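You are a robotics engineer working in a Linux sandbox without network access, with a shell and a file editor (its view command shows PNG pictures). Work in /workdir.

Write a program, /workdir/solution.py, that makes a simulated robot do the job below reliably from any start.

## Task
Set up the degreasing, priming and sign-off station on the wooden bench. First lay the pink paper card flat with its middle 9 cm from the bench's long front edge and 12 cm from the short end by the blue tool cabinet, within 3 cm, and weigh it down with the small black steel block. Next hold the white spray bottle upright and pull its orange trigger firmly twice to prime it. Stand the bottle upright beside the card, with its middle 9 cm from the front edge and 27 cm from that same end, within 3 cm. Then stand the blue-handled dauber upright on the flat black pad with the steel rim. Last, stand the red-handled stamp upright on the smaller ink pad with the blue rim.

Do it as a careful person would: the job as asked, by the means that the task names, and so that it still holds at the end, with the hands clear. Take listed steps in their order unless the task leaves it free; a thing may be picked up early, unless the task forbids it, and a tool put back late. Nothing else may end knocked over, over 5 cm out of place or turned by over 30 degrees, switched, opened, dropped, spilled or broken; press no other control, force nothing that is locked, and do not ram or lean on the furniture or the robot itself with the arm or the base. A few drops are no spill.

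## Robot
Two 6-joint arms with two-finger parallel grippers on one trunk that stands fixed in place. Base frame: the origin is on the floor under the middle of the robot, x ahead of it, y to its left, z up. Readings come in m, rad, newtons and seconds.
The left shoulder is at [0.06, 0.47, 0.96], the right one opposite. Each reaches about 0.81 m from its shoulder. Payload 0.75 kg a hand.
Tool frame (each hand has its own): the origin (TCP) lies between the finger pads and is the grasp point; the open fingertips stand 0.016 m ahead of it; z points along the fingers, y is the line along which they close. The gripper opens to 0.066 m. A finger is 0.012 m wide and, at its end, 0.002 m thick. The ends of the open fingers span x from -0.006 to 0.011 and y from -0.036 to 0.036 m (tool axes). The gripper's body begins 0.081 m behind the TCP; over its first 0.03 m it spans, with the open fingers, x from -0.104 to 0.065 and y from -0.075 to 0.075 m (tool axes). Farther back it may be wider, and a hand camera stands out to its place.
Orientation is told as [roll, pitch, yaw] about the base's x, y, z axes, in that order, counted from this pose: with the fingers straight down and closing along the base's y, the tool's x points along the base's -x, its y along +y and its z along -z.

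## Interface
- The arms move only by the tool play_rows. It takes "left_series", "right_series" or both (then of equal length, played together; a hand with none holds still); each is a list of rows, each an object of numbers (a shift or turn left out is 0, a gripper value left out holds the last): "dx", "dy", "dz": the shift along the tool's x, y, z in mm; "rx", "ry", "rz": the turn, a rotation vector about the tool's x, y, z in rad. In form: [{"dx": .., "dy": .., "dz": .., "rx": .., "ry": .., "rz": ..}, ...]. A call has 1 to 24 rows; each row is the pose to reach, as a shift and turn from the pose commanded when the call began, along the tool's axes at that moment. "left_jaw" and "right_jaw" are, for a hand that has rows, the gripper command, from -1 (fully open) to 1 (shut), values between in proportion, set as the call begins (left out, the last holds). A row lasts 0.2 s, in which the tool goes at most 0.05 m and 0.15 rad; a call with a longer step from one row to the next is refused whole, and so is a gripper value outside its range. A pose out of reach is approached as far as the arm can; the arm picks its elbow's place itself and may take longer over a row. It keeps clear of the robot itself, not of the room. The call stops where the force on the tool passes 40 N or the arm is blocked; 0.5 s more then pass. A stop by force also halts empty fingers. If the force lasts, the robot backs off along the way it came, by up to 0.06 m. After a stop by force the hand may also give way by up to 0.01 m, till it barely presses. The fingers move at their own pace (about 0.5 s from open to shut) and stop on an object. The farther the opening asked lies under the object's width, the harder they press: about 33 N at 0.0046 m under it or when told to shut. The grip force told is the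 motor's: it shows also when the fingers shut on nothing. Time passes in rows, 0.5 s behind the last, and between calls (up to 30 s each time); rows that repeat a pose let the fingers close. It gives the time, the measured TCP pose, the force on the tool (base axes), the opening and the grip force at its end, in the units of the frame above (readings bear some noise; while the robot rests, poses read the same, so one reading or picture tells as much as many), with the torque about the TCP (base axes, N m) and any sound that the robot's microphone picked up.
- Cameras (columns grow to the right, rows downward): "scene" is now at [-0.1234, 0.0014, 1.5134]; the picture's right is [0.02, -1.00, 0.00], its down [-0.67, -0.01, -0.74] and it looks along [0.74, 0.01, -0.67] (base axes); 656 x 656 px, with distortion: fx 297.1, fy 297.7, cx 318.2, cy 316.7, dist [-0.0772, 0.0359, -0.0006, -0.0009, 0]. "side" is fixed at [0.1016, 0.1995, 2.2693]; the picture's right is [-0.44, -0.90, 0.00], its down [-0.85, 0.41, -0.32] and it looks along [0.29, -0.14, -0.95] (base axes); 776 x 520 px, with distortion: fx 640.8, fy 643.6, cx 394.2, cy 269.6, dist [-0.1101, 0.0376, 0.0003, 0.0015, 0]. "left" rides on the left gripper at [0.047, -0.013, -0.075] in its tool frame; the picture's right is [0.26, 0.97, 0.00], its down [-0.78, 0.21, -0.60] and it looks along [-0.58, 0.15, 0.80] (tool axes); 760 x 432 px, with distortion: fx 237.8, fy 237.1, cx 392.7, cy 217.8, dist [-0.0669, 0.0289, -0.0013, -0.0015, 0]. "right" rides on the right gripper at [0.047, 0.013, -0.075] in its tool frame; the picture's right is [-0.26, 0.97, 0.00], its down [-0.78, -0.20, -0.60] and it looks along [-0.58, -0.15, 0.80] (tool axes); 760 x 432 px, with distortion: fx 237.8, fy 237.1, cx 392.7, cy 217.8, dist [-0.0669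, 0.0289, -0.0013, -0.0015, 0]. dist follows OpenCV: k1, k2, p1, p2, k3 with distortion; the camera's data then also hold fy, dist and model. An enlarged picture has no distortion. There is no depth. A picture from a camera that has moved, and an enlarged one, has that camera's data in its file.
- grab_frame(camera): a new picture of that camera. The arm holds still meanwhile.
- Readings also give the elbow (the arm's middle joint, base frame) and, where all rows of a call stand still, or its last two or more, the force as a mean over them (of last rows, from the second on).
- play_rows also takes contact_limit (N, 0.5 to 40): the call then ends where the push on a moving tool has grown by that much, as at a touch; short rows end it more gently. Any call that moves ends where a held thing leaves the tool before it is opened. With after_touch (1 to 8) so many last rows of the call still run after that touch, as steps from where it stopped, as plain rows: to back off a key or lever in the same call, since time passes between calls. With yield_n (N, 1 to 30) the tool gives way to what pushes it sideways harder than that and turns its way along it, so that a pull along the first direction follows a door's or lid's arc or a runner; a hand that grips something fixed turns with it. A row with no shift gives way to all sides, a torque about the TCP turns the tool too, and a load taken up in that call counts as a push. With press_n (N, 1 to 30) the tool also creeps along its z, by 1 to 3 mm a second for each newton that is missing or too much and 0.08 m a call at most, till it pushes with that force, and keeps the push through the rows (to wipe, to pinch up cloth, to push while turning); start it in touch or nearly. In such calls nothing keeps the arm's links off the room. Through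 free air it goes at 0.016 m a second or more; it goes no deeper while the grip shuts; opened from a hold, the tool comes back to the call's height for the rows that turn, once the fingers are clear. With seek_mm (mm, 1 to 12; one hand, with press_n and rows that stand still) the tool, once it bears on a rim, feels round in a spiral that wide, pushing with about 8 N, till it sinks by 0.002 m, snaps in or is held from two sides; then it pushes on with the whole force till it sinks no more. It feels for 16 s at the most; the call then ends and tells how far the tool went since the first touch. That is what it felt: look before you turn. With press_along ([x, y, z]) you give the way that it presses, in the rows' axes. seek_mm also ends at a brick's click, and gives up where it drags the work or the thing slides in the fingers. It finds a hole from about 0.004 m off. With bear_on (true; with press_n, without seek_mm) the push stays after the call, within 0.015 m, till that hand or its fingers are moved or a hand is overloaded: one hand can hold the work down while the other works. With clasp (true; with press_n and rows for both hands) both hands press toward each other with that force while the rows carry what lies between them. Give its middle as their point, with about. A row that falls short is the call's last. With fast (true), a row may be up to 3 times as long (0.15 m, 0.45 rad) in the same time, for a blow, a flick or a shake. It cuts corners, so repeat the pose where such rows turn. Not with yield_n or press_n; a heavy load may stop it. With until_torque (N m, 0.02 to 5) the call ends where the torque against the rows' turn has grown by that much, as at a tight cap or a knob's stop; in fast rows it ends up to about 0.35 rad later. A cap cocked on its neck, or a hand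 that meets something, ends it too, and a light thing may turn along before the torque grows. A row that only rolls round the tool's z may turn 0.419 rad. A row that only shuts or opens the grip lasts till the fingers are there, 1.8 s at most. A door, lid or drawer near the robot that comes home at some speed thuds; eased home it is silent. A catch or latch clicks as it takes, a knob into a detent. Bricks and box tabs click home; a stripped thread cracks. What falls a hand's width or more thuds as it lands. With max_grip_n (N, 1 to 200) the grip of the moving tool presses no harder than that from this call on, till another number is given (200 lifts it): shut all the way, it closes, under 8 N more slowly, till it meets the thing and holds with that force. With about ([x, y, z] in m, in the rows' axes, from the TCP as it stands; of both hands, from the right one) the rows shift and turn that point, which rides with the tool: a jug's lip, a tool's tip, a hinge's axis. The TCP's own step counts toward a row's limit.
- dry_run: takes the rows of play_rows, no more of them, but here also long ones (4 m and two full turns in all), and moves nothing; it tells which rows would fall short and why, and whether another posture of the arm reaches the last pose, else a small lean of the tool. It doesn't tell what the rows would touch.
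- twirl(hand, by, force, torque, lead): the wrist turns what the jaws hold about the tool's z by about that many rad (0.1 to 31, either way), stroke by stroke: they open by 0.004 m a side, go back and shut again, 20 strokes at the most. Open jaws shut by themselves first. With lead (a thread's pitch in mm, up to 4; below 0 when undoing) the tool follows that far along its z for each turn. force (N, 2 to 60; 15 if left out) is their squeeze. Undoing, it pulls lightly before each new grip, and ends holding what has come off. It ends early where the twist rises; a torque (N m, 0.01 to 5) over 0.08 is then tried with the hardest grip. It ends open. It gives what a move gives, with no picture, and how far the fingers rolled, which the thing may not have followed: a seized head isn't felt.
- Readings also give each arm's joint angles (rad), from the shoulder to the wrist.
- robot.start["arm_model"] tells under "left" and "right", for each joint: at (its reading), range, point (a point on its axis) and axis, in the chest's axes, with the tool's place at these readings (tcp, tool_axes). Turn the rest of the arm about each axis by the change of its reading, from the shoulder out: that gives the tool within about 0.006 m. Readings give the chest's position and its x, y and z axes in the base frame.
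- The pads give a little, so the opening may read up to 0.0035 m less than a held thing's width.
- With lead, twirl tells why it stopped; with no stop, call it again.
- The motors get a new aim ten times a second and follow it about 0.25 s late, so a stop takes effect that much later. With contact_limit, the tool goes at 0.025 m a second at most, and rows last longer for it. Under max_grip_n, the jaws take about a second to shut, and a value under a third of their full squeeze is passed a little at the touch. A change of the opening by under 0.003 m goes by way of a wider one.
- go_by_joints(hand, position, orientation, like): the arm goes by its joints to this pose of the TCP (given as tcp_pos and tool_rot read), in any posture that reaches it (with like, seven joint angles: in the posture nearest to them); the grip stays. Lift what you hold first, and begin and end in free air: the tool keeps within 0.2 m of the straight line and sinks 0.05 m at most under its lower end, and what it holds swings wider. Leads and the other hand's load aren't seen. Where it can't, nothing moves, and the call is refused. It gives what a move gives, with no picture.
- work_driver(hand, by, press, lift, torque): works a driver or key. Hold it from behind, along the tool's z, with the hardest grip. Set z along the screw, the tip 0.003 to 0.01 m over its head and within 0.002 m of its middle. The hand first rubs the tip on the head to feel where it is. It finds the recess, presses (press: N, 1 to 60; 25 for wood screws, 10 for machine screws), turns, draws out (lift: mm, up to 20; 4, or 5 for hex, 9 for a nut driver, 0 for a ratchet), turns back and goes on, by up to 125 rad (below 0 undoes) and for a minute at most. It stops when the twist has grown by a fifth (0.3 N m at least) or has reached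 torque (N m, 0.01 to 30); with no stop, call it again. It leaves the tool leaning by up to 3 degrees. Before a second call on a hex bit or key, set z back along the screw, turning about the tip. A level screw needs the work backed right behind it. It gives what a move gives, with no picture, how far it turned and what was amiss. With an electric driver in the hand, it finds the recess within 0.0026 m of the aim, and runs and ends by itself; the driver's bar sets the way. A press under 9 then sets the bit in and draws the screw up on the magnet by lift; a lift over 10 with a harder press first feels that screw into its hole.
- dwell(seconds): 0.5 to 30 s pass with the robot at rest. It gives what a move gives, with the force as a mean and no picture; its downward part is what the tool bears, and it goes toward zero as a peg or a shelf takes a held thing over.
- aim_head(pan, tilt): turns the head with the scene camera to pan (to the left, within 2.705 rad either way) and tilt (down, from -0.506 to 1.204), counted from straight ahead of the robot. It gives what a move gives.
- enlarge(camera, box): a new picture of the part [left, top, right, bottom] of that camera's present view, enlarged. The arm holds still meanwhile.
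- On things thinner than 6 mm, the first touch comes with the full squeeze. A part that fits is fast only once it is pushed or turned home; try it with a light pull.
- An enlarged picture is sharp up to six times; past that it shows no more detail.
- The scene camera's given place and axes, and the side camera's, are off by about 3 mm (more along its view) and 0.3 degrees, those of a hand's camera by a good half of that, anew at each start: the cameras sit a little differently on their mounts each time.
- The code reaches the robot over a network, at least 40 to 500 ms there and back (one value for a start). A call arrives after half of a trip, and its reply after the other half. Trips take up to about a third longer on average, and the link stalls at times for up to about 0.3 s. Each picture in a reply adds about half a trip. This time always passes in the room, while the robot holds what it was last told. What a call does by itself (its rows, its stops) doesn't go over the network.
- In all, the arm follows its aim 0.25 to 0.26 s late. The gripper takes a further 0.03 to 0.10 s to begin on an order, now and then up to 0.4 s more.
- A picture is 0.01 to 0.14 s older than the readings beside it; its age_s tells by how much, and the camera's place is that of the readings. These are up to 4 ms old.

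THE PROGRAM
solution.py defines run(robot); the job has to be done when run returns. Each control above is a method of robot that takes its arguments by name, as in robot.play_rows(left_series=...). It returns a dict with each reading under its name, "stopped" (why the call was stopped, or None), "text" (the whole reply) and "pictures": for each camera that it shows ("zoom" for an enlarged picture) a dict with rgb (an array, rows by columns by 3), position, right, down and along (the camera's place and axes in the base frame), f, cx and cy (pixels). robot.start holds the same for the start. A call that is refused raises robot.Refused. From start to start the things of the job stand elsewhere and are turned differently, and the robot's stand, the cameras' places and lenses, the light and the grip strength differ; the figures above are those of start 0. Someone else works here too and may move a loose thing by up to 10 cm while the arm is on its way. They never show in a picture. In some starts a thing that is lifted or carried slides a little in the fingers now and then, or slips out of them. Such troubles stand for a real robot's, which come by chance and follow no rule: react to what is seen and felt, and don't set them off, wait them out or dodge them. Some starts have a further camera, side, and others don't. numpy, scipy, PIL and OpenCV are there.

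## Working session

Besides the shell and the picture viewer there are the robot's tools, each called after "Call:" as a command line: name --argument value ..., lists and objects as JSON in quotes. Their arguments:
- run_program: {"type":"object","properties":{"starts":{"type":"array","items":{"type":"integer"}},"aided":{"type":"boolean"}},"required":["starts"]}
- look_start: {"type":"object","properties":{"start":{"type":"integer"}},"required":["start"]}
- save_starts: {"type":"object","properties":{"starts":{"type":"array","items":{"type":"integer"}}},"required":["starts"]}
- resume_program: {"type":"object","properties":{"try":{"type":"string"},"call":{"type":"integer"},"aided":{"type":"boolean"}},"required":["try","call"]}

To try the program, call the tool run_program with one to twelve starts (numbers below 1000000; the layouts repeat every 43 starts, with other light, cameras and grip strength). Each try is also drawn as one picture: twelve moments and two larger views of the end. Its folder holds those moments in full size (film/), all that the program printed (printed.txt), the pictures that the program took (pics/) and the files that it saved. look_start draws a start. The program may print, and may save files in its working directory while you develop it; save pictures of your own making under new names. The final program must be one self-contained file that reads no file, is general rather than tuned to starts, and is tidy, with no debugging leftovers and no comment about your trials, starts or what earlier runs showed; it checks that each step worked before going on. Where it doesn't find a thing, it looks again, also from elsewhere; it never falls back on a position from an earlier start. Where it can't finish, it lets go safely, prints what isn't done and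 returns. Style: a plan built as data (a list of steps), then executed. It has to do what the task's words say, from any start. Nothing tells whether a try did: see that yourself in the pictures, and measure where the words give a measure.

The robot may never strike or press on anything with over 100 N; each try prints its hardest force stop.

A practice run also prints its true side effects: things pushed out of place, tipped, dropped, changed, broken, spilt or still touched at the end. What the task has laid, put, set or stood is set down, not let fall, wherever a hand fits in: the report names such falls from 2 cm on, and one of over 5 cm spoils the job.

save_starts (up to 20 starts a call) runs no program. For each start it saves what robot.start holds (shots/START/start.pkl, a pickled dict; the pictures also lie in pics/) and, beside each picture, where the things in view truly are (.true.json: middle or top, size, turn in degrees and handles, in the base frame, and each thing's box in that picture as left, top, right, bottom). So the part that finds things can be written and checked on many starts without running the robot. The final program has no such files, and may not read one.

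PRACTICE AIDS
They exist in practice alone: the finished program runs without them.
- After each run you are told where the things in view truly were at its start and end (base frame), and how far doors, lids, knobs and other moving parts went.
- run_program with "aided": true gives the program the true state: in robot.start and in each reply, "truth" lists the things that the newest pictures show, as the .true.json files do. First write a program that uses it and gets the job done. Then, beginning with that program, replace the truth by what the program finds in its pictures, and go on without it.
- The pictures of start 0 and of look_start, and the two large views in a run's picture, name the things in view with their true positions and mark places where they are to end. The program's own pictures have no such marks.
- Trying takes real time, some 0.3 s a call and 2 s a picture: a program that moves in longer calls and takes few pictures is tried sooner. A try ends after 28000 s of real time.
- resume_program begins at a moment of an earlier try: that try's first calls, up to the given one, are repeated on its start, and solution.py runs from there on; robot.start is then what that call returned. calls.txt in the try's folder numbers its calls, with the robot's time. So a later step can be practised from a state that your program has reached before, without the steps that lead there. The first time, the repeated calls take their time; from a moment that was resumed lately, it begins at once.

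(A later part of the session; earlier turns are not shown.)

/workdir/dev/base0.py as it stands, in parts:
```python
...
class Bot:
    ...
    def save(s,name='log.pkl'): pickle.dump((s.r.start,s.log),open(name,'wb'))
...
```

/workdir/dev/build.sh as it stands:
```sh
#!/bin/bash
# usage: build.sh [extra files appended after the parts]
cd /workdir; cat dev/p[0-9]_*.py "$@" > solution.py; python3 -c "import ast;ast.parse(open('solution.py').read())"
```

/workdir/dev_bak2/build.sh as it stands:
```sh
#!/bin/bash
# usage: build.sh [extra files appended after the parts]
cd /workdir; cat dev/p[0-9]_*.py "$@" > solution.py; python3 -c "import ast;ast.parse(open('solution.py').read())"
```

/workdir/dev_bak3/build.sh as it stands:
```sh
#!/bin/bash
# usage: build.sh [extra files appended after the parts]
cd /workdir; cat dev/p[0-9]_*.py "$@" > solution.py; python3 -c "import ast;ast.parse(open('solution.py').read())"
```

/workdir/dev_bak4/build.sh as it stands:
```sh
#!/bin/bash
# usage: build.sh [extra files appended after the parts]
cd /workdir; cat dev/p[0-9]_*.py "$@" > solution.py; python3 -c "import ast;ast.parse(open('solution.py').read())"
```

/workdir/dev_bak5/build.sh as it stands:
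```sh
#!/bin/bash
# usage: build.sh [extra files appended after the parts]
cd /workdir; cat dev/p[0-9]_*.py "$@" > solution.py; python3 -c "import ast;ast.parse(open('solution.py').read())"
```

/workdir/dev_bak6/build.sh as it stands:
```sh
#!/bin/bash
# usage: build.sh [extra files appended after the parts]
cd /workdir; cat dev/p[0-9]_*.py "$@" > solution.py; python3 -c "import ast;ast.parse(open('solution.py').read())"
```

```bash
cd /workdir && cat dev/tr2.sh; cat dev/x15.py; cat dev/dbg.py; ls; ls tries 2>/dev/null | tail -15; df -h /workdir | tail -1
```

```text
#!/bin/bash
# compact trace: tr2.sh run from to
bash /workdir/dev/tr.sh "$@" | sed -E 's/ F \[[^]]*\] gap/ g/; s/ t [0-9.]+//; s/ err \[.*//; s/\. / /g; s/\.\]/]/g; s/ dq \[.*lead/ L/' | awk '/ play /{p=$0; next} /\] at /{sub(/^\[[0-9]+\] at/,"",$0); print p $0; p=""; next} {if(p!="")print p; p=""; print}' | cut -c1-170

_G['row'] = []
def _tilt(link):
    T = {t['name']: t for t in link.call("grab_frame", camera="scene")['truth']}
    return T.get('spray bottle', {}).get('tilt'), T.get('spray bottle trigger', {}).get('now')
_p2 = Arm.play
def _peak(self, path, speed=0.2, sag=None):
    r = _p2(self, path, speed, sag)
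    if speed == 0.08:
        _G['row'].append('%s%s/%s' % ('STOP ' if r else '', *_tilt(self.link)))
    return r
Arm.play = _peak
_push = Arm.push
def _dp(self, u):
    f = _push(self, u); _G['row'][-1] += '@%.0f(%.0f)' % (f, length(np.array(self.link.readings[self.side + '_force']))); return f
Arm.push = _dp
_sw = swing_of
_zoom = Room.zoom
def _z(self, pts):
    _G['view'] = _zoom(self, pts); return _G['view']
Room.zoom = _z
def swing_of(room, bottle):
    a = _sw(room, bottle); arm = room.holder(bottle); v = _G['view']; t = _tilt(room.link)[0]
    pickle.dump(dict(view=v.__dict__|{'pose':(v.pose.p,v.pose.R)},side=arm.side,tool=(arm.pose.p,arm.pose.R),grip=None,bench=(room.bench.p,room.bench.R),things={n:(t.pose.p,t.pose.R) for n,t in room.things.items() if t.pose},tilt=t,got=a),open(f"swing{_G['n']:03d}.pkl",'wb'))
    _G['row'].append('saw %.0f true %s g%.1f' % (np.degrees(a), t, 1000 * arm.gap))
    return a
_ease = Arm.ease_grip
def _e(self, f):
    _ease(self, f); _G['row'].append('EASE %d' % f)
Arm.ease_grip = _e
_pick = pick_up
def pick_up(room, thing, move):
    if not thing.tall:
        try: return _pick(room, thing, move)
        finally:
            if thing.name == 'stamp': _G['row'].append('STAMP d%.0f t%.0f g%.1f' % (1000 * move.hold.depth, np.degrees(np.arccos(-move.grip.R[2, 2])), 1000 * move.arm.gap))
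    y0 = room.link.call("grab_frame", camera="scene")['truth']
    _pick(room, thing, move)
    y1 = room.link.call("grab_frame", camera="scene")['truth']
    b0, b1 = ([t for t in y if t['name'] == 'spray bottle'][0] for y in (y0, y1))
    _G['row'].append('h%.0f dyaw %.0f t%s' % (1000 * (move.arm.pose.apply(move.hold.contact)[2] - b1['foot_top_z'][0]), b1['yaw'] - b0['yaw'], b1.get('tilt')))
    if thing.tall: _G['row'].append('%s slant %.0f g%.1f' % (move.arm.side[0], np.degrees(np.arccos(move.arm.grip.R[0, 2])), 1000 * move.arm.gap))
_sd = set_down
def set_down(room, arm, goal=None):
    thing = arm.held
    if thing.tall:
        b = [t for t in room.link.call("grab_frame", camera="scene")['truth'] if t['name'] == 'spray bottle']
        if b: _G['row'].append('down: h%.0f z%.0f t%s' % (1000 * (arm.pose.apply(HOLDS['bottle'].contact)[2] - b[0]['foot_top_z'][0]), 1000 * (b[0]['foot_top_z'][0] - 0.9), b[0].get('tilt')))
    _sd(room, arm, goal)
_run2 = run
def run(robot):
    _run2(robot); print(*_G['row'], sep=' | ')

_ms = Room.measure_slide
def _ms2(self, view, arm):
    _ms(self, view, arm); t = _G['truth'].get(arm.held.name)
    d = t and 1000 * (arm.held.pose.p[2] - t['foot_top_z'][0])
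    if arm.slid > 0.005 or (t and (abs(d) > 6 or t['tilt'] > 5)): _G['row'].append('%s slid %.0f true %s t%s g%.1f' % (arm.held.name, 1000 * arm.slid, d and round(d), t and t['tilt'], 1000 * arm.gap))
Room.measure_slide = _ms2


import pickle, traceback, time as _time, functools
np.set_printoptions(suppress=True, linewidth=200, precision=3, legacy="1.25")
_NM={'index card':'card','setting block':'block','spray bottle':'bottle','primer dauber':'dauber','rubber stamp':'stamp','ink pad':'ink pad','primer pad':'primer pad'}
_G={'n':0,'truth':{},'room':None,'pic':0}
_F=open('trace.txt','w')
def note(*a): print(f"[{_G['n']}]",*a,file=_F,flush=True)
def mm(v): return (np.array(v)*1000).round(1)
_call=Link.call
def _dcall(self,control,**k):
    _G['n']+=1
    r=_call(self,control,**k); _G['last']=r
    for t in r.get('truth') or []:
        if t['name'] in _NM: _G['truth'][_NM[t['name']]]=t
    if control in('play_rows','dwell'):
        h='left' if 'left_series' in k else 'right'
        extra={a:b for a,b in r.items() if not a.startswith(('left','right','chest','head')) and a not in('text','time','pictures','truth','stopped','stops so far')}
        o={a:(np.round(b,2) if not isinstance(b,bool) else b) for a,b in k.items() if 'series' not in a}
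        note(control[:4],h[0],len(k.get(h+'_series',[])),o or '','t',r['time'],'F',r[h+'_force'],'gap',r[h+'_finger_gap'],r[h+'_grasp_force'],r['stopped'] or '',extra or '')
    return r
Link.call=_dcall
_play=Arm.play
def _dplay(self,path,*a,**k):
    r=_play(self,path,*a,**k); e=self.pose_at(np.array(path)[-1]).twist_to(self.pose)
    note('   at',mm(self.pose.p-[0,0,.9]),'miss',mm(e[:3]),np.degrees(e[3:]).round(1),'dq',mm(self.joints-np.array(path)[-1]).round(0),'lead',mm(self.command-self.joints+self.error[:6]).round(0))
    return r
Arm.play=_dplay
_look=Arm.look
def _dlook(self,*a):
    p=self.pose; t=_time.process_time(); v=_look(self,*a); e=p.twist_to(self.pose); _G['pic']+=1
    note('look',self.side,'UNMATCHED' if self.strayed>1e-4 else '', 'fix',mm(e[:3]),np.degrees(e[3:]).round(1),'err',mm(self.error).round(0),'cam',mm(self.mount.p[1]),round(_time.process_time()-t,1))
    if v is not None and _G['room']:
        rm=_G['room']
        pickle.dump(dict(view=v.__dict__|{'pose':(v.pose.p,v.pose.R)},side=self.side,tool=(self.pose.p,self.pose.R),gap=self.gap,held=self.held and self.held.name,grip=self.grip and (self.grip.p,self.grip.R),bench=(rm.bench.p,rm.bench.R),things={n:(t.pose.p,t.pose.R) for n,t in rm.things.items() if t.pose},truth=dict(_G['truth'])),open(f"look{_G['n']:03d}.pkl",'wb'))
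    return v
Arm.look=_dlook
_recheck=Room.recheck
def _drecheck(self,view,thing,refine=True):
    b=thing.pose; r=_recheck(self,view,thing,refine); t=_G['truth'].get(thing.name); head=view.pose.p[2]>1.45
    e=mm(thing.pose.p-t['centre'])[:2] if t else None
    if (refine and not head) or r==GONE or length(thing.pose.p-b.p)>0.006 or (t and length(e)>16 and r==SEEN):
        s=_G.get('s'); note('  head' if head else '  hand',thing.name,r,s and (round(s.fit,2),round(s.in_view,2)),'moved',mm(thing.pose.p-b.p)[:2],round(np.degrees(b.twist_to(thing.pose)[5])),'true',e)
    return r
Room.recheck=_drecheck
_fit=fit_thing
def fit_thing(*a,**k):
    _G['s']=_fit(*a,**k); return _G['s']
_search=Room.search
def _dsearch(self,view,thing,*a):
    p=_search(self,view,thing,*a); t=_G['truth'].get(thing.name)
    if _G['n']>8 or p is None or (t and length(p.p[:2]-t['centre'][:2])>0.015): note('  search',thing.name,'head' if view.pose.p[2]>1.45 else 'hand',p and mm(p.p),'true',t and (mm(t['centre']),t.get('tilt')))
    return p
Room.search=_dsearch
_slide=Room.measure_slide
def _dslide(self,view,arm):
    _slide(self,view,arm); t=_G['truth'].get(arm.held.name)
    note('  slid',mm(arm.slid),'z',mm(arm.held.pose.p[2]-.9),'true',t and (mm(t['foot_top_z'][0]-.9),t['tilt'],mm(arm.held.pose.p-t['centre'])[:2]))
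Room.measure_slide=_dslide
_init=Room.__init__
def _dinit(self,robot):
    _init(self,robot); _G['room']=self
    for t in robot.start.get('truth') or []:
        if t['name'] in _NM: _G['truth'][_NM[t['name']]]=t
Room.__init__=_dinit
_choose=choose_move
def choose_move(room,thing,*a,**k):
    t=_time.process_time(); _G['quiet']=True
    try: m=_choose(room,thing,*a,**k)
    except Trouble: note('choose',thing.name,'NONE',[n for n,x in room.things.items() if x.pose is None],round(_time.process_time()-t,1)); raise
    finally: _G['quiet']=False
    z=(thing.pose*m.grip).R
    note('choose',thing.name,m.arm.side,'head',round(np.degrees(np.arctan2(z[1,2],z[0,2]))),'tilt',round(np.degrees(np.arccos(min(1,-z[2,2])))),'top',z[2,0]>0,'turn',round(np.degrees(thing.pose.twist_to(m.goal)[5])),'goal',mm(room.bench.inverse().apply(m.goal.p)),'lift',mm(m.way.p[-1,2]-m.goal.p[2]),round(_time.process_time()-t,1))
    return m
_tinit=Trouble.__init__
def _dt(self,*a):
    _tinit(self,*a)
    if not _G.get('quiet'): note('TROUBLE',*a)
Trouble.__init__=_dt

def _wrap(step):
    do=step.do
    def f(room,*a):
        note('STEP',step.words); do(room,*a)
        note('DONE',is_done(room,step),{n:(t.pose and mm(room.bench.inverse().apply(t.pose.p))[:2].round().tolist()) for n,t in room.things.items() if n in step.names})
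    step.do=f
for _s in PLAN: _wrap(_s)
_sight=sight_trigger
def sight_trigger(room,view,bottle):
    b=bottle.pose; _sight(room,view,bottle); note('  trigger moved',mm(bottle.pose.p-b.p),'z',mm(bottle.pose.p[2]-.9),[(t.get('tilt'),t.get('now'),t.get('foot_top_z')) for t in _G['last'].get('truth') or [] if 'bottle' in t['name']])
_run=run
def run(robot):
    try: _run(robot)
    except Exception: note(traceback.format_exc()); raise
dev
dev_bak1
dev_bak10
dev_bak11
dev_bak12
dev_bak2
dev_bak3
dev_bak4
dev_bak5
dev_bak6
dev_bak7
dev_bak8
dev_bak9
dev_topple
m.png
m_scene.png
m_side.png
pics
runs
shots
solution.py
start0
tab.py
tab2.py
trace.txt
/dev/vda        252G   20G   62G  25% /
```

```bash
cd /workdir && ls runs | tail -24; cat runs/062_start187/printed.txt | cut -c1-900; grep -n "bottle\|TROUBLE\|STEP" runs/062_start187/trace.txt | cut -c1-200 | head -70
```

```text
058_start157
058_start165
058_start230
058_start246
059_start165
060_start124
060_start131
060_start137
060_start144
060_start157
060_start165
060_start230
060_start246
061_start246
062_start124
062_start131
062_start137
062_start159
062_start187
062_start219
062_start246
062_start84
062_start87
062_start90
Setback: the bottle has slid down in the fingers.
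Planning anew: the bottle is not where it was.
Setback: no way was found to move the bottle.
Planning anew: the bottle is not where it was.
Planning anew: the bottle is not where it was.
Planning anew: the bottle is not where it was.
Setback: no way was found to move the bottle.
Planning anew: the bottle is not where it was.
Planning anew: the bottle is not where it was.
Setback: the trigger is not to be seen.
Planning anew: the bottle is not where it was.
Planning anew: the bottle is not where it was.
Setback: the right arm cannot go straight there.
Planning anew: the bottle is not where it was.
Setback: the right arm cannot go straight there.
Planning anew: the bottle is not where it was.
Planning anew: the bottle is not where it was.
Setback: no way was found to move the bottle.
Planning anew: the bottle is not where it was.
Setback: no way was found to move the bottle.
Stopping: there were too many setbacks.
Not done: hold the bottle upright and pull its trigger twice; stand the bottle beside the card; stand the dauber on the primer pad; stand the stamp on the ink pad.
STAMP d-8 t45 g22.8 | h225 dyaw -3 t10 | l slant 20 g33.2 | down: h226 z1 t10 | h194 dyaw -2 t0 | r slant 20 g28.5 | down: h194 z27 t0 | h207 dyaw 1 t0 | r slant 14 g32.2 | down: h207 z23 t1 | h198 dyaw 0 t1 | r slant 1 g27.9 | down: h198 z26 t1
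5:[7] STEP lay the card at its place
84:[47] STEP weigh the card down with the block
132:[71] STEP hold the bottle upright and pull its trigger twice
133:[71] choose bottle left head -70 tilt 90 top True turn 0 goal [ 72.3 344.6   0. ] lift 20.0 0.1
143:[80]   hand bottle seen (0.91, 0.64) moved [0. 0.] 2 true [-3.8  4.3]
147:[83]   hand bottle seen (0.85, 0.6) moved [0. 0.] 0 true [-3.1  4.3]
153:[86]   hand bottle seen (0.85, 0.48) moved [0. 0.] -1 true [-3.1  4.3]
166:[95] TROUBLE the bottle has slid down in the fingers
176:[102]   head bottle gone (0.69, 0.69) moved [0. 0.] 0 true [ -2.4 -36.1]
177:[102]   search bottle head [534.5 -28.  900. ] true (array([ 505.,  -25., 1036.]), 6)
182:[108]   head bottle seen (0.49, 0.74) moved [-18.    7.6] 41 true [-4.4  2.6]
183:[108] STEP hold the bottle upright and pull its trigger twice
184:[108] choose bottle right head 73 tilt 80 top True turn 0 goal [ 86.6 379.6   0. ] lift 20.0 0.1
189:[113]   hand bottle seen (0.74, 0.71) moved [ 1.2 -0.3] -3 true [-3.6  2.7]
193:[116]   hand bottle seen (0.62, 0.7) moved [ 1.8 -0.4] 1 true [-3.9  1.9]
197:[118]   hand bottle seen (0.46, 0.57) moved [ 1.2 -0.1] -58 true [-2.7  1.8]
198:[118] TROUBLE the bottle is not where it was
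199:[118] STEP hold the bottle upright and pull its trigger twice
200:[118] TROUBLE the trigger is out of reach
201:[118] TROUBLE the trigger is out of reach
202:[118] TROUBLE no way was found to move the bottle
203:[118] choose bottle NONE [] 0.0
204:[118] choose bottle NONE ['stamp'] 0.0
205:[118] TROUBLE no way was found to move the bottle
210:[124] STEP hold the bottle upright and pull its trigger twice
211:[124] choose bottle right head 74 tilt 80 top True turn 0 goal [ 85.9 379.3   0. ] lift 20.0 0.1
215:[128]   hand bottle seen (0.59, 0.8) moved [ 1.6 -0.5] -33 true [-3.1  1.7]
216:[128] TROUBLE the bottle is not where it was
217:[128] STEP hold the bottle upright and pull its trigger twice
218:[128] TROUBLE the trigger is out of reach
219:[128] TROUBLE the trigger is out of reach
220:[128] TROUBLE no way was found to move the bottle
221:[128] choose bottle right head 64 tilt 90 top True turn 14 goal [ 60. 495.   0.] lift 24.0 0.1
225:[132]   hand bottle seen (0.8, 0.73) moved [ 2.8 -1.1] -9 true [-2.3  1.4]
226:[132] TROUBLE the bottle is not where it was
227:[132] STEP hold the bottle upright and pull its trigger twice
228:[132] TROUBLE the trigger is out of reach
229:[132] TROUBLE the trigger is out of reach
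230:[132] TROUBLE no way was found to move the bottle
231:[132] choose bottle right head 67 tilt 90 top True turn 14 goal [ 60. 395.   0.] lift 24.0 0.3
235:[136]   hand bottle seen (0.84, 0.74) moved [ 2.2 -0.7] -8 true [-3.1  1.9]
239:[139]   hand bottle seen (0.82, 0.68) moved [ 2.2 -0.7] -4 true [-2.5  1.6]
249:[144]   hand bottle seen (0.75, 0.55) moved [0. 0.] 5 true [-2.5  1.6]
264:[155] choose bottle right head 77 tilt 80 top True turn 0 goal [ 71.2 399.7   0. ] lift 20.0 0.1
269:[160]   hand bottle seen (0.59, 0.8) moved [ 1.8 -0.4] -45 true [-2.9  2.8]
270:[160] TROUBLE the bottle is not where it was
271:[160] STEP hold the bottle upright and pull its trigger twice
272:[160] TROUBLE the trigger is out of reach
273:[160] TROUBLE the trigger is out of reach
274:[160] TROUBLE the trigger is out of reach
275:[160] TROUBLE the trigger is out of reach
276:[160] TROUBLE no way was found to move the bottle
277:[160] choose bottle NONE [] 0.0
278:[160] choose bottle NONE ['stamp'] 0.0
279:[160] choose bottle NONE ['dauber'] 0.0
280:[160] choose bottle NONE ['stamp', 'dauber'] 0.0
281:[160] TROUBLE no way was found to move the bottle
284:[165] STEP hold the bottle upright and pull its trigger twice
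285:[165] choose bottle right head 73 tilt 90 top True turn 0 goal [ 80.5 389.9   0. ] lift 20.0 0.2
289:[169]   hand bottle seen (0.82, 0.69) moved [ 2.2 -0.7] -3 true [-2.5  2.4]
293:[172]   hand bottle seen (0.65, 0.7) moved [ 1.7 -0.4] -29 true [-2.8  2.9]
294:[172] TROUBLE the bottle is not where it was
295:[172] STEP hold the bottle upright and pull its trigger twice
296:[172] TROUBLE the trigger is out of reach
297:[172] TROUBLE the trigger is out of reach
298:[172] TROUBLE the trigger is out of reach
299:[172] TROUBLE the trigger is out of reach
300:[172] TROUBLE no way was found to move the bottle
301:[172] choose bottle right head 68 tilt 90 top True turn 14 goal [ 60. 470.   0.] lift 24.0 0.1
305:[176]   hand bottle seen (0.78, 0.76) moved [ 1.7 -0.5] -28 true [-2.8  2.5]
```

```bash
cd /workdir && cat runs/062_start219/printed.txt | cut -c1-1200; grep -n "stamp\|TROUBLE\|STEP" runs/062_start219/trace.txt | cut -c1-200 | tail -30
```

```text
Setback: the bottle has slid down in the fingers.
Setback: the right arm was stopped: stopped in row 2 (right hand): the force on the tool passed its limit at 40 N (the readings are from after the stop); the commanded pose is now the measured one.
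All steps are done.
h194 dyaw 0 t0 | l slant 20 g28.9 | down: h195 z25 t0 | h221 dyaw -1 t7 | l slant 20 g32.0 | down: h221 z6 t7 | h206 dyaw 0 t1 | l slant 10 g32.2 | 1/11.7@9(26) | 1/17.6@10(29) | 2/20.0@12(30) | 5/20.0@12(30) | 6/20.0@13(32) | 6/20.0@14(32) | 7/20.0@15(34) | saw 6 true 6 g29.5 | 6/8.5@7(23) | 6/14.4@8(26) | 6/20.0@10(29) | 6/20.0@12(31) | 6/20.0@13(33) | 6/20.0@15(34) | saw 6 true 6 g29.5 | down: h213 z18 t6 | h194 dyaw 0 t0 | l slant 20 g28.6 | down: h193 z25 t1 | STAMP d-8 t60 g52.4 | STAMP d-8 t52 g22.8
5:[7] STEP lay the card at its place
7:[7] choose card NONE ['stamp'] 0.0
83:[45] STEP weigh the card down with the block
128:[68] STEP put the ink pad back, if it was in the way
169:[89] STEP hold the bottle upright and pull its trigger twice
170:[89] TROUBLE the trigger is out of reach
171:[89] TROUBLE the trigger is out of reach
172:[89] TROUBLE the trigger is out of reach
173:[89] TROUBLE the trigger is out of reach
174:[89] TROUBLE no way was found to move the bottle
234:[133] TROUBLE the bottle has slid down in the fingers
249:[145] STEP hold the bottle upright and pull its trigger twice
337:[215] STEP stand the bottle beside the card
366:[235] STEP stand the dauber on the primer pad
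407:[256] STEP stand the stamp on the ink pad
408:[256] choose stamp right head 33 tilt 60 top True turn 39 goal [161.5 115.1  13. ] lift 26.0 1.2
409:[256] choose stamp right head 33 tilt 60 top True turn 39 goal [161.5 115.1  13. ] lift 26.0 1.2
417:[261]   hand stamp seen (0.87, 0.98) moved [-0.9  1.4] 0 true [ 5.4 -1.7]
421:[263]   hand stamp seen (0.87, 1.0) moved [-0.1  0.4] 3 true [ 5.2 -1.3]
425:[265]   hand stamp seen (0.92, 1.0) moved [-0.3 -0.1] -1 true [ 4.9 -1.5]
428:[266] TROUBLE the right arm was stopped: stopped in row 2 (right hand): the force on the tool passed its limit at 40 N (the readings are from after the stop); the commanded pose is now the measure
433:[272] STEP stand the stamp on the ink pad
434:[272] choose stamp right head 34 tilt 52 top True turn 39 goal [161.4 115.1  13. ] lift 26.0 0.5
435:[272] choose stamp right head 34 tilt 52 top True turn 39 goal [161.4 115.1  13. ] lift 26.0 0.5
439:[274]   hand stamp seen (0.84, 1.0) moved [-0.4  0.8] 2 true [ 5.4 -2. ]
443:[276]   hand stamp seen (0.89, 1.0) moved [-0.7 -0. ] 0 true [ 4.7 -2. ]
447:[278]   hand stamp seen (0.93, 1.0) moved [0.5 0. ] -1 true [ 5.2 -2. ]
475:[293]   hand stamp seen (0.91, 0.5) moved [3.  2.5] -9 true [ 4.7 -0.1]
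476:[293] DONE True {'stamp': [165.0, 119.0], 'ink pad': [161.0, 115.0]}
```

```bash
cd /workdir && sed -n 409,452p runs/062_start219/trace.txt | cut -c1-260; ls runs/062_start219 runs/062_start219/film | head -60
```

```text
[256] choose stamp right head 33 tilt 60 top True turn 39 goal [161.5 115.1  13. ] lift 26.0 1.2
[257] play l 14  t 398.9 F [16.0, -2.7, 7.0] gap 0.0401 0.2  
[258] play l 13  t 402.3 F [9.6, 0.9, 8.8] gap 0.0401 0.0  
[258]    at [267.6 540.8 244.4] miss [-0.9  1.9  1. ] [ 0.5 -0.4  0.1] dq [-5. -6.  2. -5. -6. -6.] lead [ 2. -2.  1. -3.  5.  9.]
[259] play r 1 {'right_jaw': -0.58} t 403.6 F [0.4, 2.0, -3.2] gap 0.0523 0.0  
[260] play r 22  t 408.9 F [-15.4, -1.2, 1.5] gap 0.0523 0.1  
[260]    at [ 664.8 -338.4   93.8] miss [-1.9 17.5 -5.6] [0.4 1.  1.5] dq [ 28.  15. -11. -11.   8.  22.] lead [  6.   6.  -9.  -2. -17.   5.]
[261] look right  fix [ 1.  -2.  -0.1] [ 0.3  0.  -0.3] err [ 23.   5.  -4. -71. -13.  75.   3.  -0.   1.] cam 11.1 0.8
[261]   hand stamp seen (0.87, 0.98) moved [-0.9  1.4] 0 true [ 5.4 -1.7]
[262] play r 3  t 411.6 F [-16.2, -2.4, 2.4] gap 0.0523 0.1  
[262]    at [ 692.6 -337.    79.8] miss [ 0.8  0.4 -1.6] [-0.1  0.2 -0.1] dq [ 1.  4. -4. -6. -2.  7.] lead [  5.   1.  -6.  -6. -15.  -2.]
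[263] look right  fix [-0.6  0.2  0.3] [-0.2 -0.1  0.2] err [ 24.   5.  -5. -72. -10.  72.   3.  -0.   1.] cam 11.1 0.6
[263]   hand stamp seen (0.87, 1.0) moved [-0.1  0.4] 3 true [ 5.2 -1.3]
[264] play r 3  t 414.1 F [-19.2, -1.2, 0.2] gap 0.0523 0.0  
[264]    at [ 715.1 -321.1   65.9] miss [-0.8  0.7  1. ] [ 0.1 -0.1 -0.1] dq [ 2. -4.  6.  3. -4. -1.] lead [  3.   6. -11.  -9.  -3.  -1.]
[265] look right  fix [-0.3  0.4 -0.2] [-0.1 -0.1  0.1] err [ 24.   5.  -6. -72. -10.  70.   2.  -0.   0.] cam 11.1 0.6
[265]   hand stamp seen (0.92, 1.0) moved [-0.3 -0.1] -1 true [ 4.9 -1.5]
[266] play r 2  t 416.8 F [-6.7, -1.8, 2.8] gap 0.0524 0.1 stopped in row 2 (right hand): the force on the tool passed its limit at 40 N (the readings are from after the stop); the commanded pose is now the measured one {'stopped in row 2 (right hand)': 'the f
[266]    at [ 728.4 -312.7   56.7] miss [-1.9 -1.3  2.3] [-0.1  0.3  0.4] dq [ -4.  -7.   2. -11.  14.   8.] lead [-0. -0.  0.  0.  0. -0.]
[266] TROUBLE the right arm was stopped: stopped in row 2 (right hand): the force on the tool passed its limit at 40 N (the readings are from after the stop); the commanded pose is now the measured one
[267] play r 6  t 419.0 F [20.2, 2.3, -3.8] gap 0.0509 0.1  
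[267]    at [ 685.9 -343.    90.7] miss [-0.4 -0.3  3.7] [ 0.1 -0.5  0. ] dq [-1. -6.  2.  8.  0. -9.] lead [ -2. -28.   6.  -3.   4.   4.]
[268] play r 22  t 424.2 F [9.1, -0.8, 7.7] gap 0.0509 0.0  
[268]    at [ 269.9 -535.4  243.2] miss [-4.3  0.6 -2.1] [ 0.3 -0.9 -1.1] dq [-10. -24.  23.   7. -12.  12.] lead [  8.  18. -18. -20.  16.  -8.]
[272] STEP stand the stamp on the ink pad
[272] choose stamp right head 34 tilt 52 top True turn 39 goal [161.4 115.1  13. ] lift 26.0 0.5
[272] choose stamp right head 34 tilt 52 top True turn 39 goal [161.4 115.1  13. ] lift 26.0 0.5
[273] play r 21  t 432.6 F [-17.6, -1.4, -2.1] gap 0.0509 0.1  
[273]    at [ 654.6 -359.3  121.4] miss [ 2.8  6.4 -6.2] [-0.7  0.1  1.2] dq [ 11.  21. -16.  -6.   1. -11.] lead [  3.  21. -18.  -4.   6.  12.]
[274] look right  fix [-0.   0.4 -0.2] [ 0.3  0.2 -0.2] err [ 24.   5.  -6. -71.  -9.  75.   2.  -0.   0.] cam 11.1 0.9
[274]   hand stamp seen (0.84, 1.0) moved [-0.4  0.8] 2 true [ 5.4 -2. ]
[275] play r 5  t 435.9 F [-20.0, -1.9, -1.4] gap 0.0509 0.2  
[275]    at [ 696.2 -337.4   86.1] miss [ 0.8 -0.1 -0.9] [-0.2  0.1 -0.3] dq [  2.   2.  -4. -12.  -3.  13.] lead [  1.  19. -14.  -2.  13.  -1.]
[276] look right  fix [ 0.  -0.6  0.1] [-0.2 -0.1  0.2] err [ 23.   5.  -6. -71.  -8.  70.   3.  -1.   0.] cam 11.1 0.8
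[276]   hand stamp seen (0.89, 1.0) moved [-0.7 -0. ] 0 true [ 4.7 -2. ]
[277] play r 3  t 438.7 F [-19.6, -2.5, 1.1] gap 0.0509 0.1  
[277]    at [ 715.5 -322.6   65.8] miss [-0.4 -0.6 -0.8] [-0.1  0.1  0.1] dq [-1.  0.  1.  1.  2. -4.] lead [  2.  19. -16.  -2.   8.   3.]
[278] look right  fix [ 0.3 -0.3 -0.6] [ 0.   0.  -0.1] err [ 23.   6.  -6. -70.  -9.  70.   3.  -1.   0.] cam 11.1 0.7
[278]   hand stamp seen (0.93, 1.0) moved [0.5 0. ] -1 true [ 5.2 -2. ]
[279] play r 2  t 441.1 F [-29.2, -4.8, 1.3] gap 0.0504 0.0  
[279]    at [ 729.4 -312.9   54. ] miss [-0.5 -0.4  0.3] [0.1 0.  0. ] dq [-1. -2.  4.  3.  0. -3.] lead [  3.  21. -19.  -6.   7.   7.]
[280] play r 1 {'right_jaw': 1.0} t 442.4 F [-20.3, -2.9, 1.2] gap 0.023 25.2  
[281] play r 4  t 444.0 F [1.8, 0.6, -8.3] gap 0.0228 25.1  
[281]    at [ 729.8 -311.7   89.6] miss [-1.   0.6 -3.1] [0.3 0.4 0.1] dq [-0.  1.  6.  8.  0. -3.] lead [  1. -32. -16.  -4.  15.   3.]
runs/062_start219:
calls.txt
film
film.png
look010.pkl
look012.pkl
look014.pkl
look016.pkl
look020.pkl
look022.pkl
look024.pkl
look029.pkl
look032.pkl
look034.pkl
look036.pkl
look040.pkl
look042.pkl
look045.pkl
look049.pkl
look051.pkl
look053.pkl
look057.pkl
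look059.pkl
look061.pkl
look063.pkl
look068.pkl
look072.pkl
look074.pkl
look076.pkl
look080.pkl
look082.pkl
look084.pkl
look089.pkl
look095.pkl
look097.pkl
look101.pkl
look103.pkl
look118.pkl
look122.pkl
look124.pkl
look131.pkl
look133.pkl
look149.pkl
look153.pkl
look156.pkl
look164.pkl
look166.pkl
look219.pkl
look223.pkl
look225.pkl
look239.pkl
look241.pkl
look243.pkl
look247.pkl
look249.pkl
look251.pkl
look256.pkl
look261.pkl
look263.pkl
look265.pkl
```

```bash
cd /workdir && grep -n "OVEN_FRONT\|FURNISHINGS" -A0 dev/p[0-2]_*.py; sed -n '/^FURNISHINGS/,/^}/p' dev/p[0-2]_*.py; python3 - <<'E'
import pickle,numpy as np
from PIL import Image
ims=[]
for n in (265,278,282):
    try: d=pickle.load(open(f'runs/062_start219/look{n}.pkl','rb'))
    except Exception as e: print(n,e); continue
    print(n,d['bench'][0],d['things']['stamp'][0],d['tool'][0], d['bench'][1].T@(d['things']['stamp'][0]-d['bench'][0]))
    ims.append(np.array(d['view']['rgb']).astype('uint8') if d['view']['rgb'].max()>2 else (d['view']['rgb']*255).astype('uint8'))
Image.fromarray(np.vstack(ims)).save('m.png')
E
```

```text
dev/p0_head.py:24:OVEN_FRONT = 0.33
--
dev/p0_head.py:27:FURNISHINGS = {
--
dev/p0_head.py:29:    "oven": ((OVEN_FRONT, 0.75), (0.018, 0.42), (0.0, 0.53)),
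dev/p0_head.py:30:    "oven handle": ((0.253, OVEN_FRONT), (0.05, 0.08), (0.195, 0.43)),
dev/p0_head.py:31:    "oven dial": ((0.302, OVEN_FRONT), (0.09, 0.13), (0.05, 0.095)),
FURNISHINGS = {
    "bench": ((0.0, 0.7), (0.0, 2.4), (-0.9, 0.0)),
    "oven": ((OVEN_FRONT, 0.75), (0.018, 0.42), (0.0, 0.53)),
    "oven handle": ((0.253, OVEN_FRONT), (0.05, 0.08), (0.195, 0.43)),
    "oven dial": ((0.302, OVEN_FRONT), (0.09, 0.13), (0.05, 0.095)),
    "cabinet": ((0.18, 0.8), (-0.9, -0.17), (-0.9, 0.14)),
    "jug": ((0.238, 0.39), (0.53, 0.65), (0.0, 0.145)),
    "cup": ((0.083, 0.157), (0.873, 0.947), (0.0, 0.1)),
    "back of the bench": ((0.245, 0.7), (0.7, 1.4), (0.0, 0.065)),
    "scale": ((0.05, 0.29), (1.03, 1.23), (0.0, 0.025)),
}
265 [ 0.43469619 -0.35243685  0.9       ] [ 0.72624373 -0.31432469  0.9       ] [ 0.71486597 -0.32071624  0.9656914 ] [0.291655   0.03728091 0.        ]
278 [ 0.43469619 -0.35243685  0.9       ] [ 0.72571373 -0.31503469  0.9       ] [ 0.71582503 -0.32292445  0.96521439] [0.29112297 0.03657243 0.        ]
282 [ 0.43469619 -0.35243685  0.9       ] [ 0.72433195 -0.31394671  0.93648129] [ 0.72919518 -0.31122922  0.99010621] [0.2897443  0.03766434 0.03648129]
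```

View /workdir/m.png

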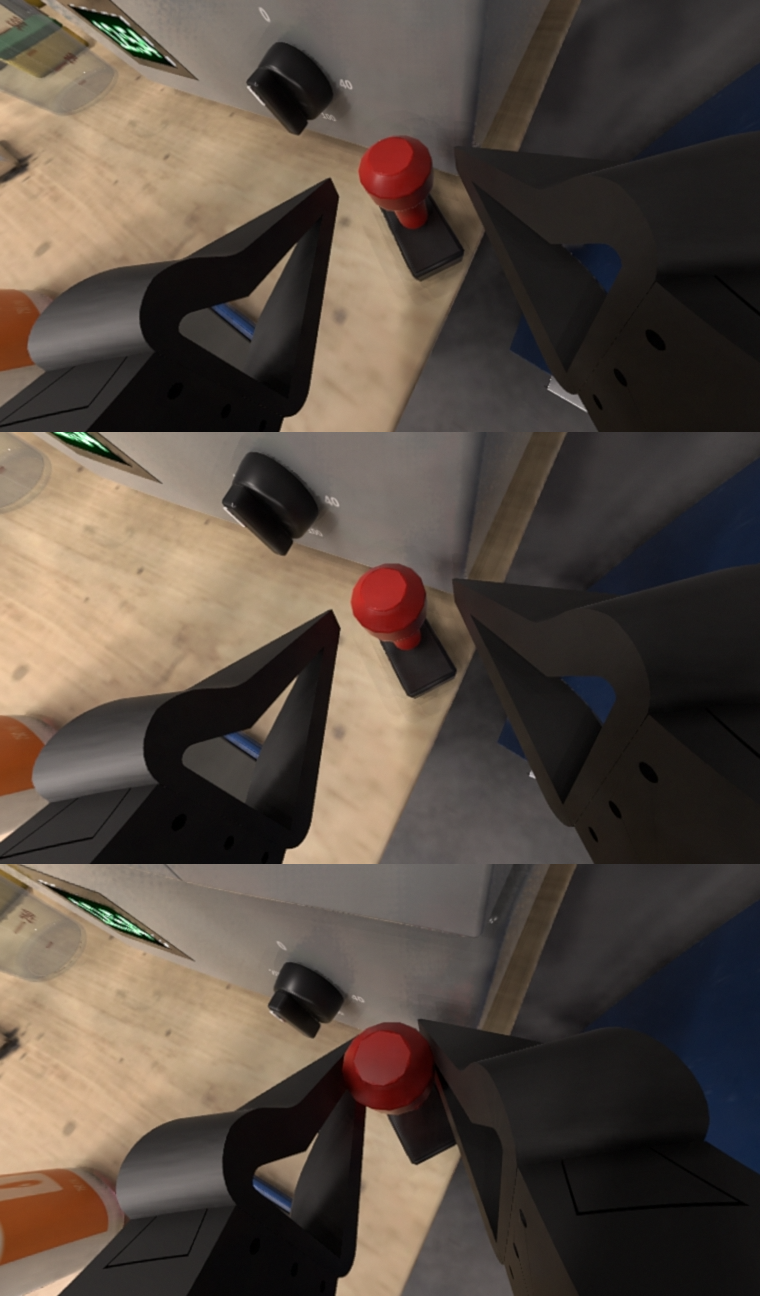

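```bash
cd /workdir && sed -n 153,184p runs/062_start187/trace.txt | cut -c1-220; sed -n 85,104p runs/062_start187/calls.txt | cut -c1-200; sed -n 228,250p runs/062_start219/trace.txt | cut -c1-200
```

```text
[86]   hand bottle seen (0.85, 0.48) moved [0. 0.] -1 true [-3.1  4.3]
[87] play l 2  t 130.0 F [-14.2, 14.5, -1.7] gap 0.0589 0.0  
[87]    at [499.9 -49.7 203.7] miss [-0.3  0.2 -1.3] [ 0.2 -0.3  0. ] dq [  0.  -0.   4.   2.   0. -10.] lead [  6.  12. -18. -15.  -6.  14.]
[88] play l 1 {'left_jaw': 1.0} t 131.1 F [-13.3, 14.9, -0.4] gap 0.0324 33.0  
[89] play l 6  t 132.9 F [-14.8, 13.6, -10.3] gap 0.0332 33.0  
[89]    at [504.4 -56.2 221.5] miss [ 0.3 -3.6 -2.2] [ 0.1  0.5 -0.2] dq [  4.  12. -18. -18.  -3.  26.] lead [  3. -24. -13.  18.   5. -18.]
[91] play r 1 {'right_jaw': -1.0} t 134.1 F [6.0, -3.5, 5.9] gap 0.0655 0.0  
[92] play r 19  t 138.6 F [-17.9, -5.2, -3.6] gap 0.0655 0.1  
[92]    at [ 494.8 -175.9  221.5] miss [-10.1  20.   -9. ] [-2.1  2.1  2.5] dq [ 45.  12. -12. -36.  -6.  44.] lead [ 7.  9. -8.  7. -8.  1.]
[93] look right  fix [-1.4  0.1  0.5] [0.  0.1 0.5] err [ 28.   4.  -9. -85. -10.  81.  -5.   2.  -2.] cam 11.7 0.5
[94] play r 2  t 140.3 F [-19.5, -5.4, -4.0] gap 0.0655 0.1  
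[94]    at [ 504.4 -160.6  225.5] miss [-0.8  0.4 -2. ] [0.4 0.3 0. ] dq [ 1.  1. 10. 10.  1. -7.] lead [  6.   8. -17.  -3. -10.  -1.]
[95] look right  fix [ 0.3  0.8 -0.1] [-0.1  0.1 -0.1] err [ 28.   5.  -7. -87. -12.  82.  -5.   3.  -1.] cam 11.7 0.6
[95] TROUBLE the bottle has slid down in the fingers
[96] play r 20  t 145.8 F [9.9, -1.1, 9.0] gap 0.0655 0.0  
[96]    at [ 265.1 -535.1  247.7] miss [-2.2 -2.5  3.9] [ 0.5 -0.9 -0.2] dq [-33.  -8.  -6.  22.   2. -23.] lead [ 34.  -8.   5. -34.  -4.  23.]
[98] play l 6  t 147.9 F [16.1, -12.9, 2.2] gap 0.0332 33.0  
[98]    at [502.3 -53.8 218.6] miss [-0.7  2.1 -0.1] [-0.5  0.   0.1] dq [ -2.  -7.  18.  31.   7. -29.] lead [  5. -20.  11. -12.   1.   0.]
[99] play l 6  t 149.7 F [-3.4, 3.2, 4.2] gap 0.0332 32.8  
[99]    at [501.4 -54.5 218.7] miss [-1.6  1.4  6. ] [-0.5 -0.4 -0.1] dq [ -0. -11.   6.  10.   5.  -9.] lead [  4.   6.   7.   0.  -4. -20.]
[100] play l 1 {'left_jaw': -0.36} t 151.6 F [6.6, -4.6, 1.6] gap 0.0452 0.1  
[101] play l 6  t 153.4 F [16.2, -13.6, -1.1] gap 0.0452 0.1  
[101]    at [484.1  -7.1 221.6] miss [-3.1  4.1  3.1] [-0.2 -0.3  0.2] dq [ -2. -20.  25.  16.   4. -19.] lead [ -1. -31.   4.   4.   5. -10.]
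[102]   head bottle gone (0.69, 0.69) moved [0. 0.] 0 true [ -2.4 -36.1]
[102]   search bottle head [534.5 -28.  900. ] true (array([ 505.,  -25., 1036.]), 6)
[103] play l 5  t 156.8 F [14.0, -10.1, -1.0] gap 0.0452 0.1  
[103]    at [462.9  48.4 224.2] miss [-0.6 -0.8  3.9] [-0.3 -0.2  0.1] dq [ 3. -4. -3.  6. -4. -2.] lead [ -4. -26.   7.  -2.   9.  -8.]
[104] play l 22  t 161.8 F [7.3, 1.2, 8.2] gap 0.0452 0.2  
[104]    at [263.2 536.2 239.1] miss [-0.9  3.8 -3.6] [-0.9  0.7  0. ] dq [-37.   8.   5.  22.   4. -31.] lead [ 33. -12.   2. -34.   5.  23.]
[108]   head bottle seen (0.49, 0.74) moved [-18.    7.6] 41 true [-4.4  2.6]
[108] STEP hold the bottle upright and pull its trigger twice
[108] choose bottle right head 73 tilt 80 top True turn 0 goal [ 86.6 379.6   0. ] lift 20.0 0.1
85 128.3 s play_rows
86 128.5 s grab_frame
87 130.0 s play_rows
88 131.1 s play_rows
89 132.9 s play_rows
90 133.0 s grab_frame
91 134.1 s play_rows
92 138.6 s play_rows
93 138.8 s grab_frame
94 140.3 s play_rows
95 140.5 s grab_frame
96 145.8 s play_rows
97 146.0 s grab_frame
98 147.9 s play_rows
99 149.7 s play_rows
100 151.6 s play_rows
101 153.4 s play_rows
102 153.5 s enlarge
103 156.8 s play_rows
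104 161.8 s play_rows
[130] play r 21  t 218.6 F [-12.8, -5.9, -1.6] gap 0.0659 0.1  
[130]    at [ 463.3 -128.9  225.4] miss [-8.8 16.6 -6. ] [-0.9  1.5  2.5] dq [ 36.  19. -20. -29.   2.  38.] lead [  6.   7.  -4.  11. -11.  -2.]
[131] look right  fix [ 0.   1.7 -0.2] [-0.   0.1  0. ] err [ 24.   4.  -2. -69.  -9.  72.   3.   0.   0.] cam 11.1 0.5
[132] play r 2  t 220.9 F [-12.2, -7.1, -1.8] gap 0.0659 0.1  
[132]    at [ 479.6 -111.6  227.3] miss [-0.6 -0.  -0.9] [0.3 0.  0. ] dq [  0.   0.   6.  11.   3. -10.] lead [  6.   7. -11.  -0. -14.  -1.]
[133] look right  fix [ 0.1  0.1 -0.4] [-0.1 -0.1 -0. ] err [ 24.   4.  -2. -71. -10.  71.   3.   0.   0.] cam 11.1 0.7
[133] TROUBLE the bottle has slid down in the fingers
[134] play r 22  t 227.5 F [8.3, -3.3, 5.4] gap 0.0659 0.1  
[134]    at [ 274.2 -537.8  244.4] miss [-0.7 -2.7 -0.6] [ 0.8 -0.5 -0.1] dq [-35.  -3.   5.  24.  -6. -27.] lead [ 35. -14.   1. -35.  -0.  26.]
[136] play l 6  t 230.0 F [14.1, -8.5, 8.8] gap 0.0324 24.3  
[136]    at [503.2  -7.8 215.3] miss [1.  3.2 2.8] [-0.9 -0.1  0.3] dq [ -5.  -6.  11.  25.   7. -20.] lead [ 4. -2. 10. -2.  4.  4.]
[137] play l 1 {'left_jaw': -0.36} t 231.2 F [6.0, -4.5, 3.4] gap 0.045 0.4  
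[138] play l 6  t 233.2 F [18.8, -13.1, -0.2] gap 0.045 0.1  
[138]    at [494.7  38.8 216.3] miss [-1.7  2.7  5.7] [-0.5 -0.5  0.4] dq [ -2. -17.  14.  11.  -2. -12.] lead [ -6. -36.   8.  12.  12.  -5.]
[139]   head bottle gone (0.76, 0.74) moved [0. 0.] 0 true [ -1.6 -30.6]
[139]   search bottle head [508.   16.8 900. ] true (array([ 506.,   15., 1036.]), 4)
[140] play l 6  t 237.1 F [17.8, -9.3, -1.0] gap 0.0454 0.1  
[140]    at [486.3  99.1 216.7] miss [-1.2  0.8  1. ] [ 0.1 -0.5 -0.2] dq [-2. -3.  1. -4.  4. -4.] lead [ -4. -32.   6.   6.   7.  -0.]
[141] play l 20  t 242.1 F [8.8, 1.1, 8.7] gap 0.0454 0.0  
[141]    at [269.5 534.1 244.9] miss [-0.8 -2.4  1.1] [-0.8 -0.5  0.3] dq [-4. -6.  1. 15.  1.  5.] lead [ 0. -4.  5. -9.  6. -5.]
[145]   head bottle seen (0.93, 0.75) moved [10.7 -1.4] 11 true [1.7 1.4]
[145] STEP hold the bottle upright and pull its trigger twice
[145] choose bottle left head -82 tilt 90 top True turn 0 goal [ 84.5 367.2   0. ] lift 20.0 0.1
```

```bash
cd /workdir && cat > dev/x16.py <<'E'

def run(robot):
    def tilt(r):
        t = [t for t in robot.grab_frame(camera="scene")['truth'] if t['name'] == 'spray bottle'][0]
        return (t.get('tilt'), np.round(t['centre'], 3).tolist(), t.get('yaw'))
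    print(robot.start['time'], tilt(0))
    r = robot.play_rows(left_series=[{}], left_jaw=-0.36)
    for i in range(14):
        print(r['time'], tilt(0))
        r = robot.dwell(seconds=0.5)
E
bash dev/build.sh dev/x16.py
```

```text
(no output)
```

Call:
resume_program --try "062_start187" --call 99 --aided true

```text
start 187: the program ran to its end; ended at 168 s after 30 calls; force stops 0; side effects: spray is still touched; picture: runs/063_start187/film.png
truly, at the start (base frame, m): index card middle [0.476, -0.173, 0.901], turned -180.0 degrees; fitting bench top top [0.78, 0.8, 0.9], turned -90.0 degrees; setting block middle [0.461, -0.386, 0.912], turned 176.0 degrees; spray bottle middle [0.505, -0.059, 1.035], turned 90.0 degrees; spray bottle trigger middle [0.505, -0.095, 1.125], turned to -0.0 degrees (shut 0.0, open 20.0); primer dauber middle [0.535, 0.388, 0.942], turned -134.0 degrees; primer pad middle [0.529, 0.276, 0.909], turned 117.0 degrees; rubber stamp middle [0.579, -0.267, 0.939], turned 56.0 degrees; ink pad middle [0.689, -0.165, 0.907], turned 39.0 degrees
truly, at the end (base frame, m): index card middle [0.52, -0.278, 0.901], turned -180.0 degrees; fitting bench top top [0.78, 0.8, 0.9], turned -90.0 degrees; setting block middle [0.517, -0.277, 0.915], turned 179.0 degrees; spray bottle middle [0.51, -0.018, 1.037], turned 96.0 degrees; spray bottle trigger middle [0.505, -0.06, 1.125], turned to -0.0 degrees (shut 0.0, open 20.0); primer dauber middle [0.535, 0.388, 0.942], turned -134.0 degrees; primer pad middle [0.529, 0.276, 0.909], turned 117.0 degrees; rubber stamp middle [0.634, -0.338, 0.939], turned 62.0 degrees; ink pad middle [0.689, -0.165, 0.907], turned 39.0 degrees; warming oven door middle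 [0.761, -0.184, 1.215], turned to 0.0 degrees (shut 0.0, open 110.0); measuring jug middle [0.73, 0.19, 0.972], turned 20.0 degrees; warming oven heat dial middle [0.744, -0.29, 0.972], turned to -0.0 degrees (shut 0.0, open 270.0); right fitting bench drawer middle [0.647, 0.061, 0.777], slid to 0.0 (shut 0.0, open 0.465)
truly, parts that move: spray bottle trigger turns from 0 (shut) to 20 (open) degrees: -0 at the start, -0 to -0 on the way, -0 at the end; kitchen scale tare button slides from 0 (shut) to 2 (open) mm: -0 at the start, -0 to -0 on the way, -0 at the end; warming oven heat dial turns from 0 (shut) to 270 (open) degrees: -0 at the start, -0 to -0 on the way, -0 at the end; warming oven door turns from 0 (shut) to 110 (open) degrees: 0 at the start, 0 to 0 on the way, 0 at the end; right fitting bench drawer slides from 0 (shut) to 465 (open) mm: 0 at the start, 0 to 0 on the way, 0 at the end
148.4 (14, [0.512, -0.042, 1.04], 88.0)
150.0 (7, [0.51, -0.018, 1.037], 95.0)
151.3 (7, [0.51, -0.018, 1.037], 95.0)
152.6 (7, [0.51, -0.018, 1.037], 95.0)
153.9 (7, [0.51, -0.018, 1.037], 96.0)
155.2 (7, [0.51, -0.018, 1.037], 96.0)
156.6 (7, [0.51, -0.018, 1.037], 96.0)
157.9 (7, [0.51, -0.018, 1.037], 96.0)
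159.2 (7, [0.51, -0.018, 1.037], 96.0)
160.4 (7, [0.51, -0.018, 1.037], 96.0)
161.7 (7, [0.51, -0.018, 1.037], 96.0)
163.1 (7, [0.51, -0.018, 1.037], 96.0)
164.3 (7, [0.51, -0.018, 1.037], 96.0)
165.7 (7, [0.51, -0.018, 1.037], 96.0)
167.0 (7, [0.51, -0.018, 1.037], 96.0)
```

```bash
cd /workdir && sed -i 's/left_jaw=-0.36/left_jaw=-1.0/; s/range(14)/range(8)/' dev/x16.py && bash dev/build.sh dev/x16.py
```

```text
(no output)
```

Call:
resume_program --try "062_start187" --call 99 --aided true

```text
start 187: the program ran to its end; ended at 161 s after 18 calls; force stops 0; side effects: spray is still touched; picture: runs/064_start187/film.png
truly, at the start (base frame, m): index card middle [0.476, -0.173, 0.901], turned -180.0 degrees; fitting bench top top [0.78, 0.8, 0.9], turned -90.0 degrees; setting block middle [0.461, -0.386, 0.912], turned 176.0 degrees; spray bottle middle [0.505, -0.059, 1.035], turned 90.0 degrees; spray bottle trigger middle [0.505, -0.095, 1.125], turned to -0.0 degrees (shut 0.0, open 20.0); primer dauber middle [0.535, 0.388, 0.942], turned -134.0 degrees; primer pad middle [0.529, 0.276, 0.909], turned 117.0 degrees; rubber stamp middle [0.579, -0.267, 0.939], turned 56.0 degrees; ink pad middle [0.689, -0.165, 0.907], turned 39.0 degrees
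truly, at the end (base frame, m): index card middle [0.52, -0.278, 0.901], turned -180.0 degrees; fitting bench top top [0.78, 0.8, 0.9], turned -90.0 degrees; setting block middle [0.517, -0.277, 0.915], turned 179.0 degrees; spray bottle middle [0.515, -0.015, 1.036], turned 100.0 degrees; spray bottle trigger middle [0.518, -0.055, 1.125], turned to -0.0 degrees (shut 0.0, open 20.0); primer dauber middle [0.535, 0.388, 0.942], turned -134.0 degrees; primer pad middle [0.529, 0.276, 0.909], turned 117.0 degrees; rubber stamp middle [0.634, -0.338, 0.939], turned 62.0 degrees; ink pad middle [0.689, -0.165, 0.907], turned 39.0 degrees; warming oven door middle [0.761, -0.184, 1.215], turned to 0.0 degrees (shut 0.0, open 110.0); measuring jug middle [0.73, 0.19, 0.972], turned 20.0 degrees; warming oven heat dial middle [0.744, -0.29, 0.972], turned to -0.0 degrees (shut 0.0, open 270.0); right fitting bench drawer middle [0.647, 0.061, 0.777], slid to 0.0 (shut 0.0, open 0.465)
truly, parts that move: spray bottle trigger turns from 0 (shut) to 20 (open) degrees: -0 at the start, -0 to -0 on the way, -0 at the end; warming oven door turns from 0 (shut) to 110 (open) degrees: 0 at the start, 0 to 0 on the way, 0 at the end; warming oven heat dial turns from 0 (shut) to 270 (open) degrees: -0 at the start, -0 to -0 on the way, -0 at the end; right fitting bench drawer slides from 0 (shut) to 465 (open) mm: 0 at the start, 0 to 0 on the way, 0 at the end
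148.4 (14, [0.512, -0.042, 1.04], 88.0)
150.0 (3, [0.515, -0.016, 1.036], 100.0)
151.3 (3, [0.515, -0.015, 1.036], 100.0)
152.7 (3, [0.515, -0.015, 1.036], 100.0)
154.0 (3, [0.515, -0.015, 1.036], 100.0)
155.2 (3, [0.515, -0.015, 1.036], 100.0)
156.6 (3, [0.515, -0.015, 1.036], 100.0)
157.9 (3, [0.515, -0.015, 1.036], 100.0)
159.2 (3, [0.515, -0.015, 1.036], 100.0)
```

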